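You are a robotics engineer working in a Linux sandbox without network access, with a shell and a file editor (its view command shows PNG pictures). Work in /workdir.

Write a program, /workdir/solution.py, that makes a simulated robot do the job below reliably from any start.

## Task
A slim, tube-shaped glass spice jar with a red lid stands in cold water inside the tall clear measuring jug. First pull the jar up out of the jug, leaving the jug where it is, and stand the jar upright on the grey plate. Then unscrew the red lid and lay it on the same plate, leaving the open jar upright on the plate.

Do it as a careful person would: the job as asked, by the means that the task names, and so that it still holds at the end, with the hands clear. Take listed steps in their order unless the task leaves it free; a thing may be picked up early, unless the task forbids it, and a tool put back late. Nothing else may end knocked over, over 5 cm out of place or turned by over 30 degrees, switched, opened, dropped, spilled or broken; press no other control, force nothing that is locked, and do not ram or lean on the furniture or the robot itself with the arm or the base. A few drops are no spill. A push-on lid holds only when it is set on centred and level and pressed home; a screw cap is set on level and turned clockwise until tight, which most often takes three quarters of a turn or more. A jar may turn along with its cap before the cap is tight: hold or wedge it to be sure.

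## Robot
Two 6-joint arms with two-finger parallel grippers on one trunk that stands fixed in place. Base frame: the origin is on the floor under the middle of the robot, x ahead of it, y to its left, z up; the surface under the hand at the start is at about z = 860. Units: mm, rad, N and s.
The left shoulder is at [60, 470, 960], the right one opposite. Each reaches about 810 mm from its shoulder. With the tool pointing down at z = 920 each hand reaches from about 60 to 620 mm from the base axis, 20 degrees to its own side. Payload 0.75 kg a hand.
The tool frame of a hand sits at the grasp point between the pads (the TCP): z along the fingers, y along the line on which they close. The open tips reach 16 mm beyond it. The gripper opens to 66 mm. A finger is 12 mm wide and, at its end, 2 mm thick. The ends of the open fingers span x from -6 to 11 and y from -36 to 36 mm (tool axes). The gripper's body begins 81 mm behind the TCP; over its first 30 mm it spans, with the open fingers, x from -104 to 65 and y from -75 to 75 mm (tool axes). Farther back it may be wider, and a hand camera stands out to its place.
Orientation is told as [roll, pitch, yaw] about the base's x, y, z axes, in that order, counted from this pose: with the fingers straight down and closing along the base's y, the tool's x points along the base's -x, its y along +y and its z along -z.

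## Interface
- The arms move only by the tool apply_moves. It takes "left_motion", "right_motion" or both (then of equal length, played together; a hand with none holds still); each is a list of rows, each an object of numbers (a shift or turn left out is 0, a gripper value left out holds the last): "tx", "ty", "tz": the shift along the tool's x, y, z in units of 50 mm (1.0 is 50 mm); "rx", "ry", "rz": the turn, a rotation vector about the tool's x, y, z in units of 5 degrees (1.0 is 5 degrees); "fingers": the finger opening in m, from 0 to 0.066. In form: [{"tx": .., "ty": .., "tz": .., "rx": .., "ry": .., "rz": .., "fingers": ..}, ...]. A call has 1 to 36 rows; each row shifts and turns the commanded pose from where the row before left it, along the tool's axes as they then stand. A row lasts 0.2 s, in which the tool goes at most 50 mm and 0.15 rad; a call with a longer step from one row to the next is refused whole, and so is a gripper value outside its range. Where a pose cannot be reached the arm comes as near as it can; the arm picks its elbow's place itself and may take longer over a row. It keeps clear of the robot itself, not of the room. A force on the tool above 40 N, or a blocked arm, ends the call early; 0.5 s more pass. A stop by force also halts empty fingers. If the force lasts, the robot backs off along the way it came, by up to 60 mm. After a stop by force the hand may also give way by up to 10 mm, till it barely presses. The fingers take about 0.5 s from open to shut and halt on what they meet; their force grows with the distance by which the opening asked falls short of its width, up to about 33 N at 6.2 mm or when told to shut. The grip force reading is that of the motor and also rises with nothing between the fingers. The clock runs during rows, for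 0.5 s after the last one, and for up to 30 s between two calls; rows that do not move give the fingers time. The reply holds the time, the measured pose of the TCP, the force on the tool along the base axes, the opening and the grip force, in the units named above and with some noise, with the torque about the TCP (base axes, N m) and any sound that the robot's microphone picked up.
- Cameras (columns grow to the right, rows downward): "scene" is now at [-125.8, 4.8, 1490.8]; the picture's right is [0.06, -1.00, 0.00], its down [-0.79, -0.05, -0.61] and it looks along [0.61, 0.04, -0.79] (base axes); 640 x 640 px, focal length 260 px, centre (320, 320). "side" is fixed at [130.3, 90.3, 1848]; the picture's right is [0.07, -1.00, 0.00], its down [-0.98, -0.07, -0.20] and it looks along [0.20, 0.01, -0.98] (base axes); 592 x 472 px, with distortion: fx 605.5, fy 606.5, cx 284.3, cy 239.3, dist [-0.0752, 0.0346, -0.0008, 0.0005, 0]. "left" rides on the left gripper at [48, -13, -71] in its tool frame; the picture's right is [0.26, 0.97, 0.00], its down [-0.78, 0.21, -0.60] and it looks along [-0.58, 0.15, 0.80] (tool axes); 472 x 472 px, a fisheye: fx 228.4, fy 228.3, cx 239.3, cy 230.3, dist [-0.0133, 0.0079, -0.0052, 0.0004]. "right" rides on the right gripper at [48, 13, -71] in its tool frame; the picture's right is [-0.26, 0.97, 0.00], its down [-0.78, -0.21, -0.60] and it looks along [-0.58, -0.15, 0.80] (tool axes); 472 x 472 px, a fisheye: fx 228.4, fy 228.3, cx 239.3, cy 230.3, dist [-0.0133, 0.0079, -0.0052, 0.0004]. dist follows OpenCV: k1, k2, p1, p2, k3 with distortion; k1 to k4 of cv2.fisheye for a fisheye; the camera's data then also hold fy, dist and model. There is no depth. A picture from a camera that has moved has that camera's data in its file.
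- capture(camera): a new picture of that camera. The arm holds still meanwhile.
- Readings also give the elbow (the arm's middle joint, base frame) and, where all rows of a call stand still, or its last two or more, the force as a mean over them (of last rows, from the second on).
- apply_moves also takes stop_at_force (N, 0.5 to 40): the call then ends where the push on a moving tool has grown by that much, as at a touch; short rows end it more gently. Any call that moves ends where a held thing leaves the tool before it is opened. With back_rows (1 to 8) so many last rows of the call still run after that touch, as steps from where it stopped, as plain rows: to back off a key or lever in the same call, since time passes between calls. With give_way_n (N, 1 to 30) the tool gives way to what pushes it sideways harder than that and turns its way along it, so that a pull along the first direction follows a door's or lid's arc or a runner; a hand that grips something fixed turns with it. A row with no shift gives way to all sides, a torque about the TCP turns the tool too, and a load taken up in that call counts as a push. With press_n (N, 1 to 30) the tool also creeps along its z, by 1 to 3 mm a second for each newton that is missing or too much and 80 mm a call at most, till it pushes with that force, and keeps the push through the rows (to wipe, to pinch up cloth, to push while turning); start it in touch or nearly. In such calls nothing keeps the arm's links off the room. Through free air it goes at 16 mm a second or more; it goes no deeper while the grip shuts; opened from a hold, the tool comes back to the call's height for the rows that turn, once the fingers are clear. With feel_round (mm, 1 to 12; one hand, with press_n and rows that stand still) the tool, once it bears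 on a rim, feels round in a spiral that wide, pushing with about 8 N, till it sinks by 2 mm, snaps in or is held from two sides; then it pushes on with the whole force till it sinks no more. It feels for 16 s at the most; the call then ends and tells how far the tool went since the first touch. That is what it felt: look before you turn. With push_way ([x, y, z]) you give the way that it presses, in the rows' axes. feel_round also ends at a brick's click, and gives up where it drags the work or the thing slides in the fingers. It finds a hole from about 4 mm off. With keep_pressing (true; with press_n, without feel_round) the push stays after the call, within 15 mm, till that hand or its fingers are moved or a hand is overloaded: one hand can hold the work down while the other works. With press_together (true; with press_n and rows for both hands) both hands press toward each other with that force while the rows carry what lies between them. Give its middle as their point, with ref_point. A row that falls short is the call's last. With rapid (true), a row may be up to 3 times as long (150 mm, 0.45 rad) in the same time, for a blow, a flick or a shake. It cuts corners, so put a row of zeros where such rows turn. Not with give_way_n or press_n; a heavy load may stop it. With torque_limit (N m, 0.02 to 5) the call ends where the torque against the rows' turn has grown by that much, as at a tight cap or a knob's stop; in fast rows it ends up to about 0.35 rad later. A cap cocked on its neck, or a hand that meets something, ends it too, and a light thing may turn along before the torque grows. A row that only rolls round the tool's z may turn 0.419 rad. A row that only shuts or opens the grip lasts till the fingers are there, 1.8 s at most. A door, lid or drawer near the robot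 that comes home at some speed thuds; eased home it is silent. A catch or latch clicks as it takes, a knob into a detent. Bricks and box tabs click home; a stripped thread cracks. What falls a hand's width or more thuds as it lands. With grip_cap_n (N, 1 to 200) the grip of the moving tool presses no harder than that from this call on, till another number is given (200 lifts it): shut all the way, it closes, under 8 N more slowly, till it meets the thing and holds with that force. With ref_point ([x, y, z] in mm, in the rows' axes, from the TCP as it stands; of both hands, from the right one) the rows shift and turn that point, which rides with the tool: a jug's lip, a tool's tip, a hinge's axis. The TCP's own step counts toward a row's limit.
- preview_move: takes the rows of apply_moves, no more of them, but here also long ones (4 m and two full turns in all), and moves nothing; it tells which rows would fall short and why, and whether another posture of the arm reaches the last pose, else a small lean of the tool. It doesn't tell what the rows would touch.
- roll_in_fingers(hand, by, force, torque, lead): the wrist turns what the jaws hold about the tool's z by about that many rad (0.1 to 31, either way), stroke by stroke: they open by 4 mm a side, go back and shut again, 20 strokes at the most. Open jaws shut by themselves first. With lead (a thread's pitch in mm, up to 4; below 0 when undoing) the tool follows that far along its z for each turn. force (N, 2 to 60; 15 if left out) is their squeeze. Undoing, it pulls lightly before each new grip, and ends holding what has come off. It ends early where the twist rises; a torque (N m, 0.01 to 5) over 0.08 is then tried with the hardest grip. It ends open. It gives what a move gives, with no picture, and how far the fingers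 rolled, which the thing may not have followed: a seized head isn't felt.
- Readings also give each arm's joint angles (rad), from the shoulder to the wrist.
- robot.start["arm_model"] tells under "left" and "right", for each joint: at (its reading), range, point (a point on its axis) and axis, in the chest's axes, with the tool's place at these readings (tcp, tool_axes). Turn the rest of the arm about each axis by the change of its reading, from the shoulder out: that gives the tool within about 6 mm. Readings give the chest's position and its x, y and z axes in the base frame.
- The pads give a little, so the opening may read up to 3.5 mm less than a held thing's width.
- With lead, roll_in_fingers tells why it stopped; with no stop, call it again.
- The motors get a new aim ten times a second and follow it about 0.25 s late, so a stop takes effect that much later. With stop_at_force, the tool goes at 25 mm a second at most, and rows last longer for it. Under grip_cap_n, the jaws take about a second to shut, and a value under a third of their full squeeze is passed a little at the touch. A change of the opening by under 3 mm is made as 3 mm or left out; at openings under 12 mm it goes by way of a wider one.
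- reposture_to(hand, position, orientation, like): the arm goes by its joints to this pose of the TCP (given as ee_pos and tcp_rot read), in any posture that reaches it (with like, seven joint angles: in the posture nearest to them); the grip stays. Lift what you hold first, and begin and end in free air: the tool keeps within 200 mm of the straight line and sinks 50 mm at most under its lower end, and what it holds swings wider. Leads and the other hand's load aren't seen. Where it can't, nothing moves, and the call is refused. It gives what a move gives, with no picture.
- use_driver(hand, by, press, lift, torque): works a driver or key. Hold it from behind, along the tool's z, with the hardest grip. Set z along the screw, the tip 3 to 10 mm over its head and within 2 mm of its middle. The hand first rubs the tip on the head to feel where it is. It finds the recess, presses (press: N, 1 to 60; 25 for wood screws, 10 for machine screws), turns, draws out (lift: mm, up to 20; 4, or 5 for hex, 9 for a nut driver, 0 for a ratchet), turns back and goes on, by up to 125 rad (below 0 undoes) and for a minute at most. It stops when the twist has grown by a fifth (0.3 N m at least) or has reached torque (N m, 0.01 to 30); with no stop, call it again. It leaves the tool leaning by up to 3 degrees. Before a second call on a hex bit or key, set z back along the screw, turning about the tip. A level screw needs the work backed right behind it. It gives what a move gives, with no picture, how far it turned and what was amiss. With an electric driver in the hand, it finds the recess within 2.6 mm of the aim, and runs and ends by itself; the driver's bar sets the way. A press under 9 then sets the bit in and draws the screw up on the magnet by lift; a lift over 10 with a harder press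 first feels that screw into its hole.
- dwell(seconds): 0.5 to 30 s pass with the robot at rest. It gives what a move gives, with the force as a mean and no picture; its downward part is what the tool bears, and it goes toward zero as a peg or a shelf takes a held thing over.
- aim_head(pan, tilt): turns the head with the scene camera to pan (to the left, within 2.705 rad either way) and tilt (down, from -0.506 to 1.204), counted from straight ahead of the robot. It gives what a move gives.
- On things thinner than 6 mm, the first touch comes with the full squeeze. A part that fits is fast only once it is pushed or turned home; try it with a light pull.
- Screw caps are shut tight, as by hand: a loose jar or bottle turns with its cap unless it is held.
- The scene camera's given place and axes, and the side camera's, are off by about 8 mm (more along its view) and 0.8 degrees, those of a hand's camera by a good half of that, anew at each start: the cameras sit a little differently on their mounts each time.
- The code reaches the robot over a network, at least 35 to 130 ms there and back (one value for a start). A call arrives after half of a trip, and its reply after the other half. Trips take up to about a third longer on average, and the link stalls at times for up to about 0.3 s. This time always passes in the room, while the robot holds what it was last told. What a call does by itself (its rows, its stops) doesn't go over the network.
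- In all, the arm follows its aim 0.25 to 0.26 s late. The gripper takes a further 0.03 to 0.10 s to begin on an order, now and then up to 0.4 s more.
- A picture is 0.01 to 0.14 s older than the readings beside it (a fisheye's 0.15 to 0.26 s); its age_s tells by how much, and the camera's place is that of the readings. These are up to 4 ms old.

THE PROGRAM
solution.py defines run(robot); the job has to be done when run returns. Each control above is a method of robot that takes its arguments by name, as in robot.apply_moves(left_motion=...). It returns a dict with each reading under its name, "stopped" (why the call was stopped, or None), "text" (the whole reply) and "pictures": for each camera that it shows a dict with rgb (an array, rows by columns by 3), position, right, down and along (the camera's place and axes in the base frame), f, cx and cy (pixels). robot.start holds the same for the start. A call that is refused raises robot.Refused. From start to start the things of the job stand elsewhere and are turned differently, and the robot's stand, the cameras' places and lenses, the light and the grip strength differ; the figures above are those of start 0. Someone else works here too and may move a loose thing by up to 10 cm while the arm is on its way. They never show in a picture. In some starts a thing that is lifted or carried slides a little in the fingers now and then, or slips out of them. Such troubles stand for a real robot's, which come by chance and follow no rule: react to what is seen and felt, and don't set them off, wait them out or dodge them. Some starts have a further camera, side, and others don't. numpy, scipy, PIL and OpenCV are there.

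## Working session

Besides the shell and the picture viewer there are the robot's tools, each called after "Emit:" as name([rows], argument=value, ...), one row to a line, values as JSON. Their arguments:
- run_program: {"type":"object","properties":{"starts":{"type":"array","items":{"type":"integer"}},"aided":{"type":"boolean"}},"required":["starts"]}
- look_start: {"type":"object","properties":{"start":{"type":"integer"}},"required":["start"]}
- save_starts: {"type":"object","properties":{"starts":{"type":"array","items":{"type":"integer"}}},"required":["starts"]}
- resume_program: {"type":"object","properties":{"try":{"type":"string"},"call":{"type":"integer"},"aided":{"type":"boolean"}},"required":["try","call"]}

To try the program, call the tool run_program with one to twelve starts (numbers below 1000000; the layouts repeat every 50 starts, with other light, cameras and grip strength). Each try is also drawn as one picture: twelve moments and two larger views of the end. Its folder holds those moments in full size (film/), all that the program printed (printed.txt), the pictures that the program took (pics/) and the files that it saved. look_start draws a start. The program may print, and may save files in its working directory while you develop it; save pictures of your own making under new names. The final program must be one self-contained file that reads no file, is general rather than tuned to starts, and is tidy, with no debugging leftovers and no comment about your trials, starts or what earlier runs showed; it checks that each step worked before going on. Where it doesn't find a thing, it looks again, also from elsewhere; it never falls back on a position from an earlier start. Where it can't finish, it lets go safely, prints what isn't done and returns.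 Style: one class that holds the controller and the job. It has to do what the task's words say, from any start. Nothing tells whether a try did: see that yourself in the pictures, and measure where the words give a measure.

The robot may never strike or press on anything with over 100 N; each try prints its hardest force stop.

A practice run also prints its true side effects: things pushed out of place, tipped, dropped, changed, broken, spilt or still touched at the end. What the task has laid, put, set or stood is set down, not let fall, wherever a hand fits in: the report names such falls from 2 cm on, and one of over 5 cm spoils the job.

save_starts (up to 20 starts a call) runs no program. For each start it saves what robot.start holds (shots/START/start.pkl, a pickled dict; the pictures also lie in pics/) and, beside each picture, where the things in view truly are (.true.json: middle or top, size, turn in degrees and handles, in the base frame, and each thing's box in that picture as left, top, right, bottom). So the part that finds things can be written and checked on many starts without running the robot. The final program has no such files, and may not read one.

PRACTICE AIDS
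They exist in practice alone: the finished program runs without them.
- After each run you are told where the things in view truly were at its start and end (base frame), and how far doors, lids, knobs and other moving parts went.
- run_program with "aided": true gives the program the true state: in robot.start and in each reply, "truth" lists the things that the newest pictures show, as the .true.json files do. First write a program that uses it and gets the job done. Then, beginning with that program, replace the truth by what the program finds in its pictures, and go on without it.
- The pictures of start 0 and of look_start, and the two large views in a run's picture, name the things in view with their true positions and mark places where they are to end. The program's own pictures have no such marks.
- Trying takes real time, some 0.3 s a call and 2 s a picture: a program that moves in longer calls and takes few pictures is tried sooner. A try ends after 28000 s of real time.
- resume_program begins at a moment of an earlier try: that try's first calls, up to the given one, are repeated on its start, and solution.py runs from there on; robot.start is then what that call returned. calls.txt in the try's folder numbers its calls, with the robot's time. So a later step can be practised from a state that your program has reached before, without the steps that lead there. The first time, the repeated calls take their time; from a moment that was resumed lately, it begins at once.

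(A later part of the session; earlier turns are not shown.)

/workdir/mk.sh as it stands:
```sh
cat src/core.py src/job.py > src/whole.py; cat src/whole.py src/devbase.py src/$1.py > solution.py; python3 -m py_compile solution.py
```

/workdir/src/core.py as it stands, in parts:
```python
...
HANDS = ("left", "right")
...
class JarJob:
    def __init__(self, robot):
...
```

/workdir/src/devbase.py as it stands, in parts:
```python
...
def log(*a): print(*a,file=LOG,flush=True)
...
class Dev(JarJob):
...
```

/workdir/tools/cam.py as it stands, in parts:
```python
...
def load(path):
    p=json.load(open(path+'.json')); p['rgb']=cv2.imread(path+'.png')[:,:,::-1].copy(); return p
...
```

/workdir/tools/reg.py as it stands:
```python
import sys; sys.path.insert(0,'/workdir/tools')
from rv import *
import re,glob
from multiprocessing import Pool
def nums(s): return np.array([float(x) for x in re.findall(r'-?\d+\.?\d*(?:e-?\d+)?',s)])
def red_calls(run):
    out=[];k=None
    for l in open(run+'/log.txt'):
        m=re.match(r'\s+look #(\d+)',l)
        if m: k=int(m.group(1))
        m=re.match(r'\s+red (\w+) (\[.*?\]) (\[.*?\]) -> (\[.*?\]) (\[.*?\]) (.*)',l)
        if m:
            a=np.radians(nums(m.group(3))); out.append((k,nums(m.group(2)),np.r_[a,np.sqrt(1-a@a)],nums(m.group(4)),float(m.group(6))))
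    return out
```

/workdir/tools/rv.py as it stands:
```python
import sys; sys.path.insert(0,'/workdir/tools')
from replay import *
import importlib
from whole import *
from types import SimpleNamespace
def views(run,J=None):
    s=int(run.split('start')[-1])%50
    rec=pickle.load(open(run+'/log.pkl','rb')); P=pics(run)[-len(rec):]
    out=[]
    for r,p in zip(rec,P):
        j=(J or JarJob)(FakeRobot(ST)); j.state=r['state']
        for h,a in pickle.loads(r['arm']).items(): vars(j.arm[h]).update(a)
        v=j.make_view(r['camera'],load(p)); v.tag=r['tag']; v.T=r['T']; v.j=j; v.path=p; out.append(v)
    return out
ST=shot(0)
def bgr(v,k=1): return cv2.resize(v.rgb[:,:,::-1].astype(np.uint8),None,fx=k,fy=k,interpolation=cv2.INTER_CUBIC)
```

View /workdir/out/m.png

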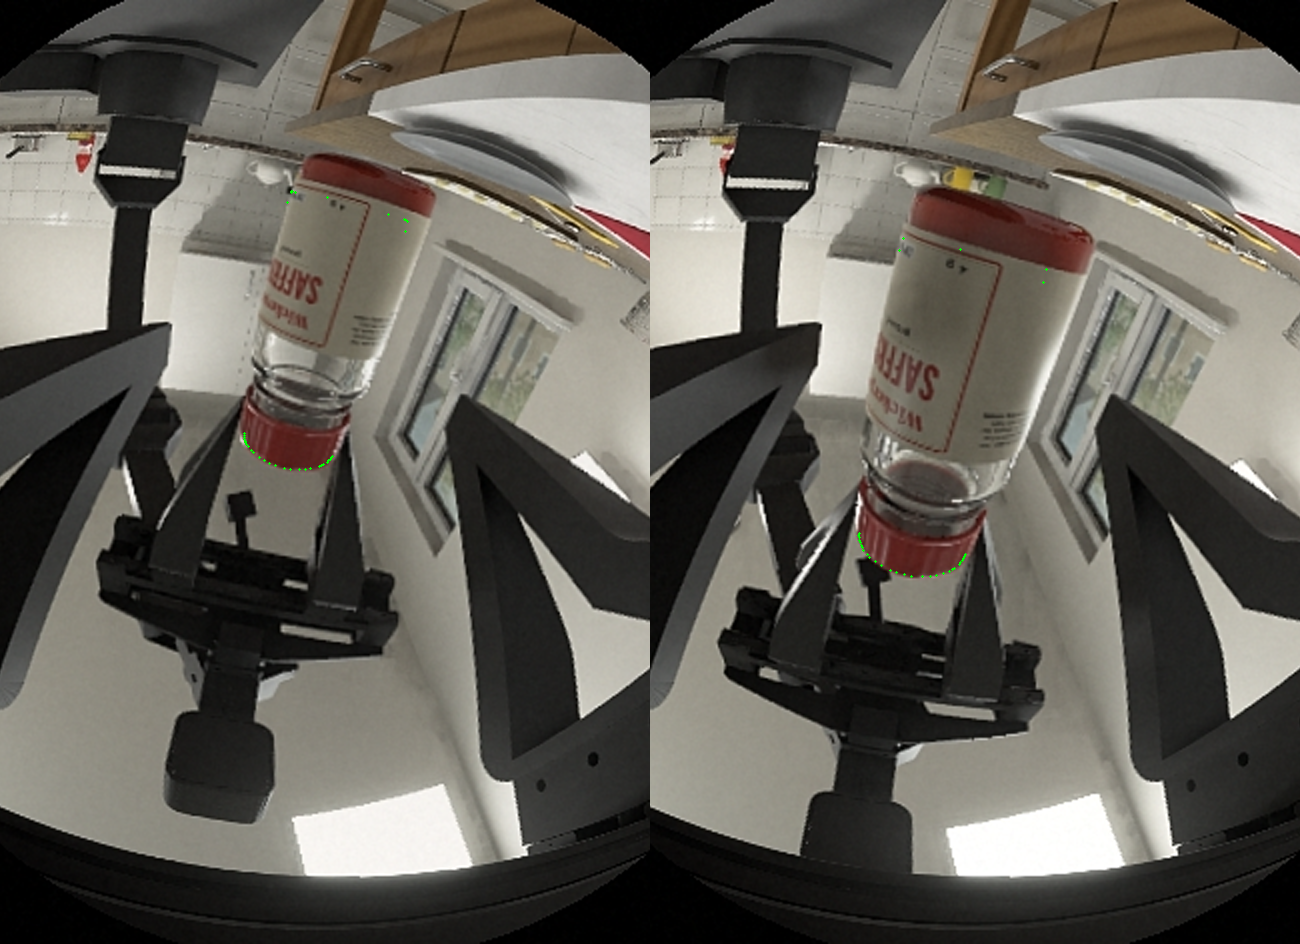

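```bash
cd /workdir && grep -B6 -A24 'look #21' runs/013_start39/log.txt | cut -c1-220; cat > /tmp/a.py <<'E'
import sys; sys.path.insert(0,'/workdir/tools')
from reg import *
for run in sorted(glob.glob('runs/013_*')):
    rec=pickle.load(open(run+'/log.pkl','rb'))
    out=[]
    for k,r in enumerate(rec):
        A=pickle.loads(r['arm'])
        for h in HANDS:
            if A[h]['load'] and r['camera'] in HANDS and r['camera']!=h and A[h]['load_height']>50 and k>1 and not A[r['camera']]['load']:
                out.append((k,h[0],r['state'][h+'_ee_pos'][2],rec[k-1]['state'][h+'_ee_pos'][2],r['T']['lid']['centre'][2]-rec[k-1]['T']['lid']['centre'][2]))
    print(run,[(k,h,round(a-b,1),c) for k,h,a,b,c in out[:4]])
E
python3 /tmp/a.py; grep -n "" runs/013_start39/calls.txt | sed -n 66,80p
```

```text
     red right [ 395.6 -348.5  968.5] [0. 0.] -> [ 397.3 -348.   969.4] [0. 0.] 0.88
   grip right 113.8 [ 400.2 -347.1  973.4] z [ -0.1  -0.2 -57.3] F [2.2, 1.5, 8.4] T [-0.1, 0.13, 0.01] op 38.2 33.1 q [0.347, 0.049, 0.0, 1.805, -0.002, 1.293, 0.003]
   settle r [ 400.2 -347.1 1140. ] [-0.3 -0.1 -1.3] lead [ 0.2 -2.2  0.9]
  look #20 right lid [ 397 -342 1126] t0 y160 | jar [ 397 -342 1081] t0 y160
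     red right [ 395.3 -348.2 1133.6] [0.1 0. ] -> [ 396.7 -348.4 1135.8] [0.1 0. ] 0.56
   settle r [ 199.1  -56.7 1062.9] [-1.5 -0.3 -1. ] lead [ 1.7 -1.9  2. ]
  look #21 right lid [ 189  -46 1048] t2 y-115 | jar [ 190  -46 1003] t2 y-115
     red right [ 198.5  -61.9 1057.9] [-0.1  0.2] -> [ 198.4  -59.9 1057.8] [-0.1  0.2] 0.90
   settle l [177.   22.  990.6] [ 1.3  4.7 -4.9] [-2.5  0.1 -0.2] lead [ 1.3 -4.8  5.1]
  look #22 left lid [ 191  -48 1033] t3 y-116 | jar [192 -50 989] t2 y-116
     red left [ 199.1  -62.1 1054.4] [-0.7 -1.2] -> [ 198.2  -58.1 1049.9] [-0.7  0.4] 0.47
   settle l [187.6 -15.2 981.4] [ 2.4 -0.  -1.2] [ 0.  -0.8 -0.7] lead [-1.2 -3.9  7.1]
  look #23 left lid [ 191  -48 1034] t2 y-116 | jar [192 -50 990] t2 y-116
     red left [ 196.2  -54.1 1054.3] [-2.7  2.2] -> [ 195.5  -51.3 1051.4] [0.1 5.7] 0.45
   settle l [195.4 -58.3 982.3] [-0.8 -1.5  0.5] lead [-0.4 -2.4  6.6]
   grip left 143.4 [196.3 -59.7 982.3] z [ 14.5 -55.3   3.6] F [-2.4, 14.1, 6.6] T [0.46, -0.07, 0.17] op 37.2 32.8 q [1.323, 0.4, 0.0, 2.115, 0.01, -1.007, 0.009]
   before right 143.4 [ 198.   -57.8 1049.2] z [ -0.5  -2.4 -57.2] F [0.4, 2.4, -1.9] T [0.08, 0.2, -0.09] op 38.2 33.6 q [1.25, 0.293, 0.0, 1.215, -0.005, 1.676, -0.572]
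   let go right 144.6 [ 198.5  -57.1 1049.5] z [ -0.5  -2.1 -57.3] F [2.1, 8.1, 1.8] T [-0.36, 0.05, -0.07] op 56.2 0.0 q [1.25, 0.293, 0.0, 1.215, -0.003, 1.672, -0.578]
   settle r [ 197.9  -56.9 1055. ] [ 0.1 -0.3  0.5] lead [ 1.6 -1.7  1.5]
  look #24 right lid [ 190  -48 1033] t3 y-116 | jar [189 -50 989] t3 y-116
     red right [ 199.6  -63.5 1043.8] [0.7 2.2] -> [ 199.3  -61.9 1044.5] [0.7 2.2] 0.82
   settle r [ 199.5  -61.1 1064.5] [ 1.8  0.8 -0.4] [-0.1 -1.3  0.9] lead [-0.1 -1.2  1.1]
  look #25 right lid [ 189  -49 1033] t3 y-116 | jar [188 -51 989] t3 y-116
     red right [ 198.5  -60.8 1044. ] [0.7 2.2] -> [ 198.7  -62.3 1042.7] [0.7 2.2] 0.78
   settle r [ 198.7  -62.2 1045.7] [-1.2  0.2  0.2] lead [ 1.2 -1.4  0.9]
  look #26 right lid [ 189  -49 1033] t3 y-116 | jar [188 -51 988] t3 y-116
     red right [ 197.9  -61.4 1042.1] [0.7 2.2] -> [ 198.7  -61.8 1042.7] [0.7 2.2] 0.70
   grip right 162.4 [ 198.   -62.4 1045.2] z [ -0.6  -2.5 -57.2] F [0.9, 2.2, 6.2] T [0.21, -0.03, -0.04] op 37.7 33.3 q [1.246, 0.276, 0.0, 1.253, -0.003, 1.655, 2.752]
== MARK lay_lid call 96 t 174.8
  look #27 right lid [ 193  -49 1056] t1 y43 | jar [187 -52 984] t2 y-116
     red right [ 201.1  -62.2 1065.6] [0.9 2.5] -> [ 202.1  -62.4 1066.9] [0.9 2.5] 0.93
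runs/013_start2 [(10, 'l', -2.5, -3.0), (11, 'l', -0.4, 0.0), (22, 'l', -2.3, -1.0), (23, 'l', -0.3, -1.0)]
runs/013_start21 [(10, 'l', -2.9, -3.0), (11, 'l', -0.7, -1.0), (22, 'r', -2.6, -2.0), (23, 'r', -0.1, 0.0)]
runs/013_start23 [(10, 'l', -2.5, -3.0), (11, 'l', -0.2, 0.0), (22, 'r', -2.0, -1.0), (23, 'r', -0.3, -1.0)]
runs/013_start26 [(18, 'l', -2.1, -2.0), (19, 'l', -0.1, 0.0), (20, 'r', -3.1, -2.0), (21, 'r', -0.5, -1.0)]
runs/013_start39 [(10, 'l', -2.9, -3.0), (11, 'l', -0.5, 0.0), (22, 'r', -14.2, -15.0), (23, 'r', 0.9, 1.0)]
runs/013_start5 [(10, 'l', -2.2, -3.0), (11, 'l', -0.4, 0.0), (22, 'r', -3.8, -4.0), (23, 'r', -0.4, -1.0)]
runs/013_start7 [(10, 'l', -1.7, -2.0), (11, 'l', -0.3, 0.0), (22, 'r', -2.3, -3.0), (23, 'r', -0.4, 0.0)]
runs/013_start9 [(10, 'l', -2.2, -2.0), (11, 'l', -0.3, -1.0), (22, 'r', -2.4, -3.0), (23, 'r', -0.2, 0.0)]
66:66 110.1 s capture
67:67 112.5 s apply_moves
68:68 112.6 s capture
69:69 113.8 s apply_moves
70:70 118.7 s apply_moves
71:71 118.8 s capture
72:72 124.3 s apply_moves
73:73 124.5 s capture
74:74 126.6 s apply_moves
75:75 130.4 s reposture_to
76:76 132.5 s apply_moves
77:77 134.5 s apply_moves
78:78 134.6 s capture
79:79 137.0 s apply_moves
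80:80 139.0 s apply_moves
```

```bash
cd /workdir && ls runs/013_start39/film; cat > /tmp/a.py <<'E'
import sys; sys.path.insert(0,'/workdir/tools')
from reg import *
for s,ks in ((39,(20,21,22,23,24)),(5,(21,22))):
  rec=pickle.load(open(f'runs/013_start{s}/log.pkl','rb'))
  for k in ks:
    st=rec[k]['state']; A=pickle.loads(rec[k]['arm'])
    for h in HANDS: print(s,k,st['time'],h,st[h+'_ee_pos'],st[h+'_tcp_rot'],st[h+'_contact_force'],st[h+'_joint angles'],'aim',A[h]['aim'][0])
E
python3 /tmp/a.py
```

```text
00_0s.png
01_12s.png
02_39s.png
03_51s.png
04_70s.png
05_80s.png
06_106s.png
07_127s.png
08_153s.png
09_185s.png
10_232s.png
11_272s.png
39 20 118.7 left [261.3, 355.1, 1125.5] [-0.005, 0.016, -0.501] [3.0, -1.8, 1.1] [0.515, -0.386, 0.0, 1.738, 0.005, 1.806, 0.014] aim [ 261.7  358.9 1127.4]
39 20 118.7 right [399.9, -347.2, 1138.7] [-0.002, 0.004, 0.344] [2.4, 1.5, 5.7] [0.347, 0.047, 0.0, 1.248, -0.002, 1.85, 0.002] aim [ 400.1 -349.4 1139.6]
39 21 124.3 left [261.2, 355.2, 1125.6] [-0.005, 0.016, -0.501] [1.9, -1.6, -0.2] [0.515, -0.387, 0.0, 1.738, 0.005, 1.806, 0.014] aim [ 261.7  358.9 1127.4]
39 21 124.3 right [197.6, -57.0, 1061.9] [-0.003, 0.007, 1.829] [0.9, 3.5, 5.1] [1.251, 0.271, 0.0, 1.206, -0.007, 1.67, -0.578] aim [ 199.3  -58.9 1063.9]
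39 22 134.5 left [174.5, 22.1, 990.4] [-0.058, -1.548, -1.262] [-1.2, 12.7, 3.4] [1.323, 0.145, 0.0, 2.433, 0.005, -0.983, -0.002] aim [175.8  17.3 995.5]
39 22 134.5 right [199.6, -58.4, 1047.7] [0.017, 0.042, 1.82] [1.4, 0.8, -3.4] [1.248, 0.295, 0.0, 1.216, -0.009, 1.676, -0.574] aim [ 199.3  -58.9 1063.9]
39 23 139.0 left [187.6, -16.0, 980.7] [0.458, -1.548, -1.773] [-2.1, 13.1, 4.3] [1.314, 0.264, 0.0, 2.286, -0.002, -0.96, -0.01] aim [186.4 -19.9 987.8]
39 23 139.0 right [199.5, -58.0, 1048.6] [0.016, 0.04, 1.82] [1.7, 2.7, -2.1] [1.248, 0.293, 0.0, 1.216, -0.009, 1.674, -0.574] aim [ 199.3  -58.9 1063.9]
39 24 146.8 left [195.3, -60.7, 981.1] [-2.702, -1.503, 1.384] [-1.8, 8.3, 4.1] [1.323, 0.405, 0.0, 2.112, 0.007, -1.007, 0.024] aim [194.2 -62.2 989.4]
39 24 146.8 right [198.0, -57.2, 1055.5] [0.019, 0.033, 1.822] [0.4, 3.7, 6.6] [1.25, 0.293, 0.0, 1.194, -0.003, 1.693, -0.574] aim [ 199.6  -58.9 1057. ]
5 21 116.7 left [263.5, 357.4, 1113.4] [-0.004, 0.011, -0.51] [1.7, -1.2, -0.1] [0.503, -0.394, 0.0, 1.787, 0.003, 1.761, -0.007] aim [ 262.4  357.4 1114. ]
5 21 116.7 right [197.4, -54.5, 1065.1] [0.003, -0.004, 1.829] [-0.1, 3.0, 4.4] [1.25, 0.278, 0.0, 1.185, 0.003, 1.679, -0.579] aim [ 198.6  -56.2 1068.3]
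5 22 126.4 left [176.3, 22.9, 993.4] [-0.07, -1.541, -1.245] [-2.9, 10.4, 4.6] [1.319, 0.127, 0.0, 2.431, 0.007, -0.956, -0.003] aim [175.5  20.  999.3]
5 22 126.4 right [197.7, -55.6, 1061.3] [0.009, 0.007, 1.827] [0.1, 1.6, 2.8] [1.248, 0.279, 0.0, 1.194, 0.003, 1.679, -0.579] aim [ 198.6  -56.2 1068.3]
```

```bash
cd /workdir && cat > src/exp8.py <<'E'
def run(robot):
    j=Dev.__new__(Dev); j.rec=[]; j.T={}; j.tag=''; j.n=0; j.marks={}
    JarJob.__init__(j,robot) if 'arm_model' in robot.start else None
    def show(tag,r):
        log(tag,r['time'],*[(r[h+'_ee_pos'],r[h+'_contact_force'],r[h+'_joint angles']) for h in HANDS],sep='\n   ')
    show('start',robot.start)
    r=robot.dwell(seconds=3); show('dwell',r)
    r=robot.dwell(seconds=3); show('dwell',r)
E
sh mk.sh exp8; python3 - <<'E'
import sys; sys.path.insert(0,'/workdir/tools')
from rv import *
im=cv2.imread('runs/013_start39/film/07_127s.png'); print(im.shape)
E
```

```text
(400, 640, 3)
```

Emit:
resume_program(try="013_start39", call=75)

```text
start 39: the program crashed; ended at 130 s after 0 calls; force stops 0; side effects: saffron jar/cap is still touched; picture: runs/014_start39/film.png
truly, at the start (base frame, mm): saffron jar middle [440.0, 44.0, 914.0], turned -90.0 degrees; side plate middle [402.0, -346.0, 870.0], turned 10.0 degrees; lid middle [440.0, 44.0, 958.0], turned -90.0 degrees; measuring jug middle [455.0, 44.0, 932.0], turned 0.0 degrees
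truly, at the end (base frame, mm): saffron jar middle [192.0, -51.0, 988.0], turned -116.0 degrees; side plate middle [402.0, -346.0, 870.0], turned 10.0 degrees; lid middle [191.0, -49.0, 1032.0], turned -116.0 degrees; measuring jug middle [455.0, 44.0, 932.0], turned 0.0 degrees; utensil drawer middle [513.0, 60.0, 742.0], slid to 0.0 (shut 0.0, open 340.0)
truly, parts that move: utensil drawer slides from 0 (shut) to 340 (open) mm: 0 at the start, 0 to 0 on the way, 0 at the end; linen drawer slides from 0 (shut) to 340 (open) mm: 0 at the start, 0 to 0 on the way, 0 at the end
Traceback (most recent call last):
  File "solution.py", line 977, in run
    show('start',robot.start)
    ~~~~^^^^^^^^^^^^^^^^^^^^^
  File "solution.py", line 976, in show
    log(tag,r['time'],*[(r[h+'_ee_pos'],r[h+'_contact_force'],r[h+'_joint angles']) for h in HANDS],sep='\n   ')
    ~~~^^^^^^^^^^^^^^^^^^^^^^^^^^^^^^^^^^^^^^^^^^^^^^^^^^^^^^^^^^^^^^^^^^^^^^^^^^^^^^^^^^^^^^^^^^^^^^^^^^^^^^^^^
TypeError: log() got an unexpected keyword argument 'sep'
```

```bash
cd /workdir; ls; cat mk.sh; wc -l src/*; cat src/core.py
```

```text
__pycache__
mk.sh
out
pics
runs
shots
solution.py
src
start0
tools
cat src/core.py src/job.py > src/whole.py; cat src/whole.py src/devbase.py src/$1.py > solution.py; python3 -m py_compile solution.py
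   491 src/core.py
   393 src/core_old.py
   452 src/core_v2.py
    79 src/devbase.py
    76 src/exp1.py
    22 src/exp2.py
    83 src/exp3.py
     8 src/exp4.py
     3 src/exp5.py
    37 src/exp6.py
     2 src/exp7.py
     8 src/exp8.py
     2 src/full.py
   401 src/job.py
   218 src/job_old.py
    55 src/plate.py
   892 src/whole.py
  3222 total
"""Pull the spice jar out of the jug, stand it on the plate, unscrew its lid and lay the lid beside it.

Lengths are in mm, angles in rad. A pose is (position, axes). A jar is (middle of the lid's top, axis).
"""
from types import SimpleNamespace

import cv2
import numpy as np
from scipy.ndimage import map_coordinates
from scipy.optimize import least_squares
from scipy.spatial.transform import Rotation

HANDS = ("left", "right")
UP = np.array([0.0, 0.0, 1.0])
TOOL_DOWN = np.diag([-1.0, 1.0, -1.0])

# The things. Round shapes are rings of (depth under the lid's top, radius).
JAR_HEIGHT, LID_HEIGHT, THREAD_PITCH = 103.0, 18.0, 4.0
LID = ((0.0, 17.8), (1.5, 19.3), (18.0, 19.3))
SPICE = ((96.0, 20.5), (99.7, 20.2))
JUG_FLOOR_Z, JUG_RIM_Z = 864.0, 1005.0
PLATE_RADIUS, PLATE_FLOOR_Z, PLATE_RIM_Z = 99.7, 866.5, 880.0

# The robot. Finger edges are (from, to, samples, bright side) in the tool's axes, with the fingers shut.
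LINK, ARM_REACH, WRIST_TO_TCP, PAD_X = 303.0, 570.0, 200.0, 3.6
CARRY_Z, STROKE = JUG_RIM_Z + 28, 5.5
FINGER_EDGES = (
    ((-1.2, 0.2, 16.0), (-21.4, 5.7, -40.0), 16, 1),
    ((8.4, 2.4, 16.0), (14.8, 15.4, -15.0), 12, -1),
    ((7.0, 0.2, 16.0), (0.2, 0.2, 16.0), 5, 1),
)
CAMERA_PLACE = np.array([48.2, -12.8, -71.2])
CAMERA_AXES = np.array([[0.2562, 0.9666, 0.0], [-0.7758, 0.2056, -0.5966], [-0.5767, 0.1529, 0.8026]])
COMPASS = np.exp(2j * np.pi * np.arange(60) / 60).view(float).reshape(-1, 2)


def norm(v):
    return np.linalg.norm(v, axis=-1)


def unit(v):
    return v / norm(v)[..., None]


def nearest(points, place, within):
    """The point that lies nearest to a place as seen from above, or None."""
    close = [point for point in points if norm((point - place)[:2]) < within]
    return min(close, key=lambda point: norm((point - place)[:2]), default=None)


def turn(rotvec):
    return Rotation.from_rotvec(rotvec).as_matrix()


def turn_between(a, b):
    return Rotation.from_matrix(b @ a.T).as_rotvec()


def nearest_rotation(m):
    u, _, vt = np.linalg.svd(m)
    return u @ vt


def leaning(heading, lean, axis=UP):
    """Tool axes that point down along an axis, with the tips swung toward the heading by lean."""
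    y = unit(np.cross(axis, heading))
    z = np.cross(y, axis) * np.sin(lean) - axis * np.cos(lean)
    return np.column_stack([np.cross(y, z), y, z])


def pads_at(point, axes):
    return point - PAD_X * axes[:, 0], axes


def ring(centre, radius, axis=UP, count=90):
    a = unit(np.cross(axis, [0.3, 0.9, 0.1]))
    t = np.linspace(0, 2 * np.pi, count, endpoint=False)[:, None]
    return centre + radius * (np.cos(t) * a + np.sin(t) * np.cross(axis, a))


def sample(image, uv):
    return map_coordinates(image, [uv[..., 1], uv[..., 0]], order=1, mode="nearest")


def to_pixels(view, local):
    k = view.dist
    if view.fisheye:
        r = np.hypot(local[..., 0], local[..., 1]) + 1e-9
        t = np.arctan2(r, local[..., 2])
        bent = t * np.polyval([k[3], k[2], k[1], k[0], 1.0], np.minimum(t, 1.6) ** 2)
        return local[..., :2] * (bent / r)[..., None] * view.f + view.centre
    x, y = np.moveaxis(local[..., :2] / np.maximum(local[..., 2:], 1e-6), -1, 0)
    r2 = x * x + y * y
    gain = np.polyval([k[4], k[1], k[0], 1.0], np.minimum(r2, 1.5))
    bent = [x * gain + 2 * k[2] * x * y + k[3] * (r2 + 2 * x * x),
            y * gain + 2 * k[3] * x * y + k[2] * (r2 + 2 * y * y)]
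    return np.stack(bent, -1) * view.f + view.centre


def project(view, points):
    return to_pixels(view, (points - view.position) @ view.axes)


def rays(view, uv):
    wanted = (np.asarray(uv, float) - view.centre) / view.f
    flat = wanted.copy()
    for _ in range(10):
        if view.fisheye:
            t = norm(flat)[..., None] + 1e-9
            local = np.concatenate([flat * np.sin(t) / t, np.cos(t)], -1)
        else:
            local = np.concatenate([flat, np.ones_like(flat[..., :1])], -1)
        flat += wanted - (to_pixels(view, local) - view.centre) / view.f
    return unit(local) @ view.axes.T


def on_level(view, uv, z):
    way = rays(view, uv)
    return view.position + way * (z - view.position[2]) / np.minimum(way[..., 2:], -1e-3)


def outline(view, top, axis, shape):
    """The outermost pixel of a round shape in each direction of the compass."""
    uv = project(view, np.vstack([ring(top - axis * depth, radius, axis) for depth, radius in shape]))
    return uv[(uv @ COMPASS.T).argmax(0)]


def robust_fit(misses, start, doubt):
    """Parameters that make most of the misses small, each held toward zero as far as its doubt is small."""
    def costs(change):
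        miss = misses(change)
        return np.r_[np.sign(miss) * np.sqrt(np.log1p(miss ** 2)), change / doubt]
    return least_squares(costs, start, x_scale=np.minimum(doubt, 10.0)).x


class Unfinished(Exception):
    pass


class JarJob:
    def __init__(self, robot):
        self.robot = robot
        self.state = dict(robot.start)
        self.fixed_cameras = [camera for camera in robot.start["pictures"] if camera not in HANDS]
        self.plate = self.jug = self.jar = self.lid_offset = self.seat = self.worker = self.holder = None
        self.lid_off = False
        self.arm = {}
        for hand, side in zip(HANDS, (1, -1)):
            flip = np.array([1, side, 1])
            self.arm[hand] = SimpleNamespace(
                side=side, other=HANDS[side > 0], load=None, load_height=None, calibrated=False,
                shoulder=np.add(robot.start["chest position"], robot.start["arm_model"][hand]["point"][1]),
                camera_place=CAMERA_PLACE * flip,
                camera_axes=nearest_rotation((CAMERA_AXES * flip * [[side], [1], [1]]).T))
            self.forget_aim(hand)

    # ---- Moving

    def call(self, control, **args):
        reply = getattr(self.robot, control)(**args)
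        self.state.update(reply)
        return reply

    def pose(self, hand):
        axes = Rotation.from_euler("xyz", self.state[hand + "_tcp_rot"]).as_matrix() @ TOOL_DOWN
        return np.array(self.state[hand + "_ee_pos"], float), axes

    def opening(self, hand):
        return self.state[hand + "_opening"]

    def forget_aim(self, hand):
        arm = self.arm[hand]
        arm.aim, arm.lead, arm.twist = self.pose(hand), np.zeros(3), np.eye(3)

    def aim_for(self, hand, position, axes):
        """The command that brings the soft arm to a pose."""
        arm = self.arm[hand]
        return position + arm.lead, arm.twist @ axes

    def rows(self, hand, aims, step):
        position, axes = self.arm[hand].aim
        rows = []
        for goal, goal_axes in aims:
            spin = turn_between(axes, goal_axes)
            count = int(max(norm(goal - position) / step, norm(spin) / 0.12)) + 1
            for _ in range(count):
                values = np.r_[axes.T @ (goal - position) / 50, np.degrees(axes.T @ spin) / 5] / count
                rows.append(dict(zip(("tx", "ty", "tz", "rx", "ry", "rz"), values.tolist())))
                axes = turn(spin / count) @ axes
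            position = goal
        self.arm[hand].aim = position, axes
        return rows

    def play(self, hand, rows):
        for first in range(0, len(rows), 36):
            reply = self.call("apply_moves", **{hand + "_motion": rows[first:first + 36]})
            trouble = reply["stopped"] or next((key for key in reply if "out of reach" in key), None)
            if trouble:
                self.forget_aim(hand)
                raise Unfinished(trouble)

    def move(self, hand, path, step=25.0):
        self.play(hand, self.rows(hand, [self.aim_for(hand, *pose) for pose in path], step))

    def wound_back(self, hand, position, axes):
        """A command from which every joint reaches the given one with its friction taken up the same way."""
        shoulder, wrist = self.arm[hand].shoulder, position - WRIST_TO_TCP * axes[:, 2]
        span, hinge = wrist - shoulder, np.cross(UP, self.outward(hand, wrist))
        elbow = shoulder + span / 2 + np.sqrt(max(LINK ** 2 - span @ span / 4, 0)) * unit(np.cross(span, hinge))
        fold = 0.022 if axes[2, 2] > -0.5 else -0.022
        lift = 0.028 + 0.035 * norm(span[:2]) / 1000
        for point, spin in ((wrist, -0.01 * hinge), (elbow, fold * hinge), (shoulder, -lift * hinge), (shoulder, 0.01 * UP)):
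            position, axes = point + turn(spin) @ (position - point), turn(spin) @ axes
        return position, axes

    def settle(self, hand, position, axes, within=2.0, step=25.0, via=()):
        """Go to a pose, and correct the command until the hand really is there."""
        arm = self.arm[hand]
        for _ in range(4):
            aim = self.aim_for(hand, position, axes)
            rows = self.rows(hand, [self.aim_for(hand, *pose) for pose in via] + [self.wound_back(hand, *aim)], step)
            self.play(hand, rows + [{}, {}] + self.rows(hand, [aim], 10.0) + [{}])
            now, now_axes = self.pose(hand)
            arm.lead, arm.twist, via = aim[0] - now, aim[1] @ now_axes.T, ()
            if norm(arm.lead) > 45:
                self.forget_aim(hand)
                raise Unfinished(f"the {hand} arm is held up")
            if norm(now - position) < within and norm(turn_between(now_axes, axes)) < 0.025:
                return

    def swing(self, hand, position, axes):
        """Go by the joints: the only way between pointing down and pointing sideways, past the straight wrist."""
        like = np.array(self.state[hand + "_joint angles"]) * [1, 1, 0, 1, 0, 0, 0]
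        orientation = Rotation.from_matrix(axes @ TOOL_DOWN).as_euler("xyz")
        stopped = self.call("reposture_to", hand=hand, position=position.tolist(),
                            orientation=orientation.tolist(), like=like.tolist())["stopped"]
        self.forget_aim(hand)
        if stopped:
            raise Unfinished(stopped)
        self.arm[hand].aim = position, axes

    def fingers(self, hand, width):
        self.play(hand, [{"fingers": width / 1000}, {}])

    def outward(self, hand, point):
        return unit((point - self.arm[hand].shoulder) * [1, 1, 0])

    def distance(self, hand, point):
        return norm((point - self.arm[hand].shoulder)[:2])

    def drawn_in(self, hand, point, distance):
        """The point, drawn toward the shoulder until it lies within a distance of it."""
        return point - self.outward(hand, point) * max(self.distance(hand, point) - distance, 0)

    def nearest_hand(self, point):
        return min(HANDS, key=lambda hand: self.distance(hand, point))

    def reaches(self, hand, position, axes):
        return norm(position - WRIST_TO_TCP * axes[:, 2] - self.arm[hand].shoulder) < ARM_REACH

    def sideways(self, hand):
        return self.pose(hand)[1][2, 2] > -0.5

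    def lean_for(self, hand, point, least=0.0):
        """How far the hand must lean to reach a point from above."""
        for lean in np.arange(least, 1.0, 0.01):
            if self.reaches(hand, *pads_at(point, leaning(self.outward(hand, point), lean))):
                return lean
        raise Unfinished(f"the {hand} hand does not reach far enough")

    def from_above(self, hand, point, least=0.0):
        return pads_at(point, leaning(self.outward(hand, point), self.lean_for(hand, point, least)))

    def rest_pose(self, hand):
        return self.from_above(hand, self.arm[hand].shoulder + [200, -110 * self.arm[hand].side, 160])

    def turning_pose(self, hand, toward):
        return self.from_above(hand, self.arm[hand].shoulder + self.outward(hand, toward) * 270 + UP * 150)

    def rise(self, hand):
        """Draw a hand that points down straight up, off what is between its fingers and out of the jug."""
        position, axes = self.pose(hand)
        heights = np.linspace(position[2] + 50, max(position[2] + 50, JUG_RIM_Z + 60), 3)
        lean = np.arccos(min(-axes[2, 2], 1.0))
        path = [self.from_above(hand, np.array([*position[:2], z]) + PAD_X * axes[:, 0], lean) for z in heights]
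        self.move(hand, [(position + UP * 25, axes)] + path, 15.0)

    def back_off(self, hand):
        """Draw a hand that points sideways back, off what is between its fingers."""
        position, axes = self.pose(hand)
        back = np.clip(self.distance(hand, position) - 320, 0, 100) * self.outward(hand, position)
        self.move(hand, [(position + UP * 8, axes), (position - back + UP * 25, axes)], 15.0)

    def withdraw(self, hand):
        """Take an empty hand to its place of rest."""
        if self.sideways(hand):
            self.back_off(hand)
            position, axes = self.pose(hand)
            self.move(hand, [(np.array([*position[:2], 1035]), axes)], 15.0)
            self.swing(hand, *self.turning_pose(hand, position))
        elif self.pose(hand)[0][2] < 1090:
            self.rise(hand)
        self.move(hand, [self.rest_pose(hand)], 35.0)

    # ---- Seeing

    def look(self, camera):
        return self.make_view(camera, self.robot.capture(camera=camera)["pictures"][camera])

    def make_view(self, camera, picture):
        rgb = np.asarray(picture["rgb"], np.float32)
        r, g, b = np.moveaxis(cv2.GaussianBlur(rgb, (0, 0), 0.8), -1, 0)
        orange, crimson = np.maximum(g - b, 0), np.maximum(b - g, 0)
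        view = SimpleNamespace(
            camera=camera, rgb=rgb, grey=(r + g + b) / 3, red=np.maximum(r - g - orange - 8 * crimson, 0) / (r + 40),
            hidden=np.pad(np.zeros_like(r[2:, 2:]), 1, constant_values=1),
            fisheye=picture.get("model") == "fisheye", dist=picture.get("dist", np.zeros(5)),
            f=np.array([picture["f"], picture.get("fy", picture["f"])]), centre=np.array([picture["cx"], picture["cy"]]),
            position=np.array(picture["position"], float),
            axes=nearest_rotation(np.array([picture["right"], picture["down"], picture["along"]], float).T))
        if camera in HANDS:
            arm, (position, axes) = self.arm[camera], self.pose(camera)
            if not arm.calibrated and not arm.load:
                self.calibrate(view)
            view.position, view.axes = position + axes @ arm.camera_place, axes @ arm.camera_axes
            view.hidden = np.maximum(view.hidden, self.own_hand(view))
        return view

    def own_hand(self, view):
        """The pixels of a hand camera that show its own hand, or nothing."""
        arm = self.arm[view.camera]
        mask = np.ones(view.grey.shape, np.uint8)
        cv2.circle(mask, tuple(view.centre.astype(int).tolist()), 243, 0, -1)
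        blade = [(-1.2, 0, 16), (8.4, 0, 16), (8.4, 2.4, 16), (14.8, 15.4, -15), (20, 5, -30), (20, 22, -30), (-24, 6, -46)]
        knuckle = [(x, y, z) for x, z in ((21, -31), (29, -40), (29, -50), (22, -66), (-24, -66), (-24, -46)) for y in (5.5, 27)]
        parts = [np.add(part, [0, self.opening(view.camera) / 2, 0]) * [1, side, 1] for part in (blade, knuckle) for side in (-1, 1)]
        parts.append(np.array([(x, y, z) for x in (-24, 20) for y in (-75, 75) for z in (-64, -66)]))
        parts.append(np.array([(x, y, z) for x in (-104, 0) for y in (-75, 75) for z in (-66, -110)]))
        for corners in parts:
            lines = np.linspace(corners[:, None], corners[None], 12).reshape(12, -1, 3)
            uv = np.round(to_pixels(view, (lines - arm.camera_place) @ arm.camera_axes)).astype(np.int32)
            part = np.zeros_like(mask)
            cv2.polylines(part, list(np.ascontiguousarray(uv.transpose(1, 0, 2))), False, 1)
            cv2.drawContours(mask, cv2.findContours(part, cv2.RETR_EXTERNAL, cv2.CHAIN_APPROX_SIMPLE)[0], -1, 1, -1)
        return cv2.dilate(mask, np.ones((7, 7), np.uint8))

    def calibrate(self, view):
        """Find where a camera sits on its hand from the edges of the fingers."""
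        arm = self.arm[view.camera]
        points, ways, signs = [], [], []
        for side in (-1, 1):
            for a, b, count, sign in FINGER_EDGES:
                a, b = (np.add(p, [0, self.opening(view.camera) / 2, 0]) * [1, side, 1] for p in (a, b))
                points.append(np.linspace(a, b, count + 1)[1:])
                ways += [unit(b - a)] * count
                signs += [-side * sign] * count
        points, nominal = np.vstack(points), CAMERA_PLACE * [1, arm.side, 1]

        def pixels(place, shift=0.0):
            return to_pixels(view, (points + shift - place[..., None, :]) @ arm.camera_axes)

        along = unit(pixels(nominal, np.array(ways)) - pixels(nominal))
        out = along[:, ::-1] * [1, -1] * np.array(signs)[:, None]
        light, span = np.log(view.grey + 30), np.arange(-13.0, 13.1)
        places = nominal + np.stack(np.meshgrid(span, span, span), -1).reshape(-1, 3)
        uv = pixels(places)
        place = places[np.clip(sample(light, uv + 2.5 * out) - sample(light, uv - 2.5 * out), -0.3, 0.5).sum(1).argmax()]
        for _ in range(2):
            probes = pixels(place)[:, None] + out[:, None] * np.arange(-4, 4.1, 0.25)[:, None]
            rise = sample(view.grey, probes + 0.7 * out[:, None]) - sample(view.grey, probes - 0.7 * out[:, None])
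            edges, seen = probes[np.arange(len(probes)), rise.argmax(1)], rise.max(1) > 10
            fit = least_squares(lambda p: ((edges - pixels(p)) * out).sum(1) * seen, place, loss="cauchy", f_scale=0.5)
            place = fit.x
        if np.mean(seen & (np.abs(fit.fun) < 1.0)) > 0.7:
            arm.camera_place, arm.calibrated = place, True

    def red_blobs(self, view, z):
        """Places at a height where a red patch has the size of the lid."""
        _, _, stats, centres = cv2.connectedComponentsWithStats((view.red > 0.25).astype(np.uint8))
        found = []
        for area, centre in zip(stats[1:, cv2.CC_STAT_AREA], centres[1:]):
            top = on_level(view, centre, z - LID_HEIGHT / 2) + UP * LID_HEIGHT / 2
            if 0.45 < area / max(cv2.contourArea(outline(view, top, UP, LID).astype(np.float32)), 40) < 1.7:
                found.append(top)
        return found

    def nudged(self, view, point, rim, facing, spread):
        """The point, shifted across the view so that the facing part of its rim lies on the edge of something red."""
        distance = norm(point - view.position)
        scale = view.f[0] / distance
        span = np.linspace(-spread, spread, 2 * int(spread) + 1) * scale
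        shifts = np.stack(np.meshgrid(span, span), -1).reshape(-1, 1, 2)
        gap = max(2.0 * scale, 1.5) * COMPASS[facing]
        fall = sample(view.red, rim[facing] + shifts - gap) - sample(view.red, rim[facing] + shifts + gap)
        middle = project(view, point)
        before, after = rays(view, [middle, middle + shifts[np.clip(fall, -0.1, 0.25).mean(1).argmax(), 0]])
        return point + distance * (after - before)

    def fit_red(self, view, top, axis, shape, doubt):
        """Fit a round shape to red edges: its top, its axis and the share of its free outline that agrees."""
        def placed(change):
            return top + change[:3], turn([*change[3:], 0]) @ axis

        def misses(change):
            return ((edges - outline(view, *placed(change), shape)) * COMPASS).sum(1)

        change, scale = np.zeros(5), view.f[0] / norm(top - view.position)
        for reach in (5.0, 3.0, 1.5):
            offsets = np.linspace(-1, 1, 61)[:, None] * max(reach * scale, 2.5)
            probes = outline(view, *placed(change), shape)[:, None] + COMPASS[:, None] * offsets
            fall = sample(view.red, probes - COMPASS[:, None]) - sample(view.red, probes + COMPASS[:, None])
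            edges = probes[np.arange(len(probes)), fall.argmax(1)]
            free = sample(view.hidden, edges) == 0
            seen = free & (fall.max(1) > 0.04)
            change = robust_fit(lambda c: misses(c) * seen / max(0.5, 0.15 * reach * scale), change, np.array(doubt))
        return *placed(change), np.sum(seen & (np.abs(misses(change)) < 1.3)) / max(free.sum(), 25)

    def see_lid(self, view, top, axis=UP, spread=12.0):
        """The lid's top near where it is expected, seen from above, or None."""
        top = self.nudged(view, top, outline(view, top, axis, LID), slice(None), spread)
        height_doubt = 8 if norm(top - view.position) < 165 else 0.5
        top, _, share = self.fit_red(view, top, axis, LID, [20, 20, height_doubt, 0.001, 0.001])
        return top if share > 0.55 else None

    def see_lids(self, view, z):
        """The tops of the lids at a height that are within reach, the nearest to the robot first."""
        blobs = [blob for blob in self.red_blobs(view, z) if self.distance(self.nearest_hand(blob), blob) < 720]
        tops = [self.see_lid(view, blob) for blob in sorted(blobs, key=lambda blob: blob[0])]
        return [top for top in tops if top is not None]

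    def see_jar(self, view, top, axis, spread):
        """The whole jar near where it is expected, seen from its side by its lid and its spice, or None."""
        foot = top - axis * JAR_HEIGHT
        upper = COMPASS @ (project(view, top) - project(view, foot)) > 0
        rim = outline(view, top, axis, LID + SPICE)
        top, foot = self.nudged(view, top, rim, upper, spread), self.nudged(view, foot, rim, ~upper, spread + 5)
        top, axis, share = self.fit_red(view, top, unit(top - foot), LID + SPICE, [8, 8, 8, 0.05, 0.05])
        return (top, axis) if share > 0.4 else None

    def round_places(self, view, near, spread):
        """The places at the height of the plate's rim that look most like a circle of its size."""
        span = np.arange(-spread - 130, spread + 130, 3.0)
        grid = np.dstack([*np.meshgrid(near[0] + span, near[1] + span), np.full((len(span),) * 2, PLATE_RIM_Z)])
        uv = project(view, grid)
        light = cv2.GaussianBlur(sample(np.log(view.grey + 30), uv), (0, 0), 0.8)
        slope = cv2.Sobel(light, cv2.CV_64F, 1, 0) + 1j * cv2.Sobel(light, cv2.CV_64F, 0, 1)
        edges = slope ** 2 / (np.abs(slope) ** 2 + 0.15 ** 2) * (sample(view.hidden, uv) == 0)
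        steps = np.arange(-120, 121, 3.0)
        spoke = steps + 1j * steps[:, None]
        band = np.exp(-0.5 * ((np.abs(spoke) - PLATE_RADIUS) / 3) ** 2)
        kernel = band * np.exp(2j * np.angle(spoke)) / band.sum()
        score = sum(cv2.filter2D(part(edges), -1, part(kernel)) for part in (np.real, np.imag))
        peaks = (score == cv2.dilate(score, np.ones((9, 9)))) & (norm((grid - near)[..., :2]) < spread)
        return grid[peaks][np.argsort(-score[peaks])[:4]]

    def fit_plate(self, view, centre):
        """Fit the plate's rim: its middle, and the share of it that has an edge and plain grey inside."""
        def rim(change, radius=PLATE_RADIUS):
            return project(view, ring(centre + change[:3], radius, turn([*change[3:], 0]) @ UP))

        def misses(change):
            return ((edges - rim(change)) * out).sum(1)

        doubt = np.array([300, 300, 5, 0.04, 0.04] if view.camera in HANDS else [300, 300, 2, 0.003, 0.003])
        light, change = np.log(view.grey + 30), np.zeros(5)
        for reach in (12.0, 6.0, 3.0):
            points = rim(change)
            out = unit(np.roll(points, 1, 0) - np.roll(points, -1, 0))[:, ::-1] * [1, -1]
            reaches = np.maximum(np.abs(((rim(change, PLATE_RADIUS + reach) - points) * out).sum(1)), 2)
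            probes = points[:, None] + out[:, None] * np.outer(reaches, np.linspace(-1, 1, 41))[..., None]
            contrast = np.abs(sample(light, probes + out[:, None]) - sample(light, probes - out[:, None]))
            edges = probes[np.arange(len(probes)), contrast.argmax(1)]
            free = sample(view.hidden, edges) == 0
            seen = free & (contrast.max(1) > 0.04)
            change = robust_fit(lambda c: misses(c) * seen / 0.7, change, doubt)
        good = seen & (np.abs(misses(change)) < 1.0)
        inside = np.array([rim(change, radius) for radius in (55, 70, 90)])
        colour = np.stack([sample(view.rgb[..., k], inside) for k in range(3)])
        tone, around = sample(light, inside), sample(light, rim(change, PLATE_RADIUS + 18))
        if good.any():
            usual = np.median(tone[:, good])
            plain = (np.ptp(colour, axis=0) < 0.3 * colour.max(0) + 5) & (np.abs(tone - usual) < 0.17)
            good &= (plain.sum(0) >= 2) & (0.05 < np.percentile(around[good], 85) - usual < 1.0)
        return centre + change[:3], good.sum() / max(free.sum(), 65)

    def see_plate(self, view, near, spread):
        """The middle of the plate's floor, or None."""
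        fits = [self.fit_plate(view, centre) for centre in self.round_places(view, near, spread)]
        centre, share = max(fits, key=lambda fit: fit[1], default=(None, 0))
        return centre - UP * (PLATE_RIM_Z - PLATE_FLOOR_Z) if share > 0.4 else None
```

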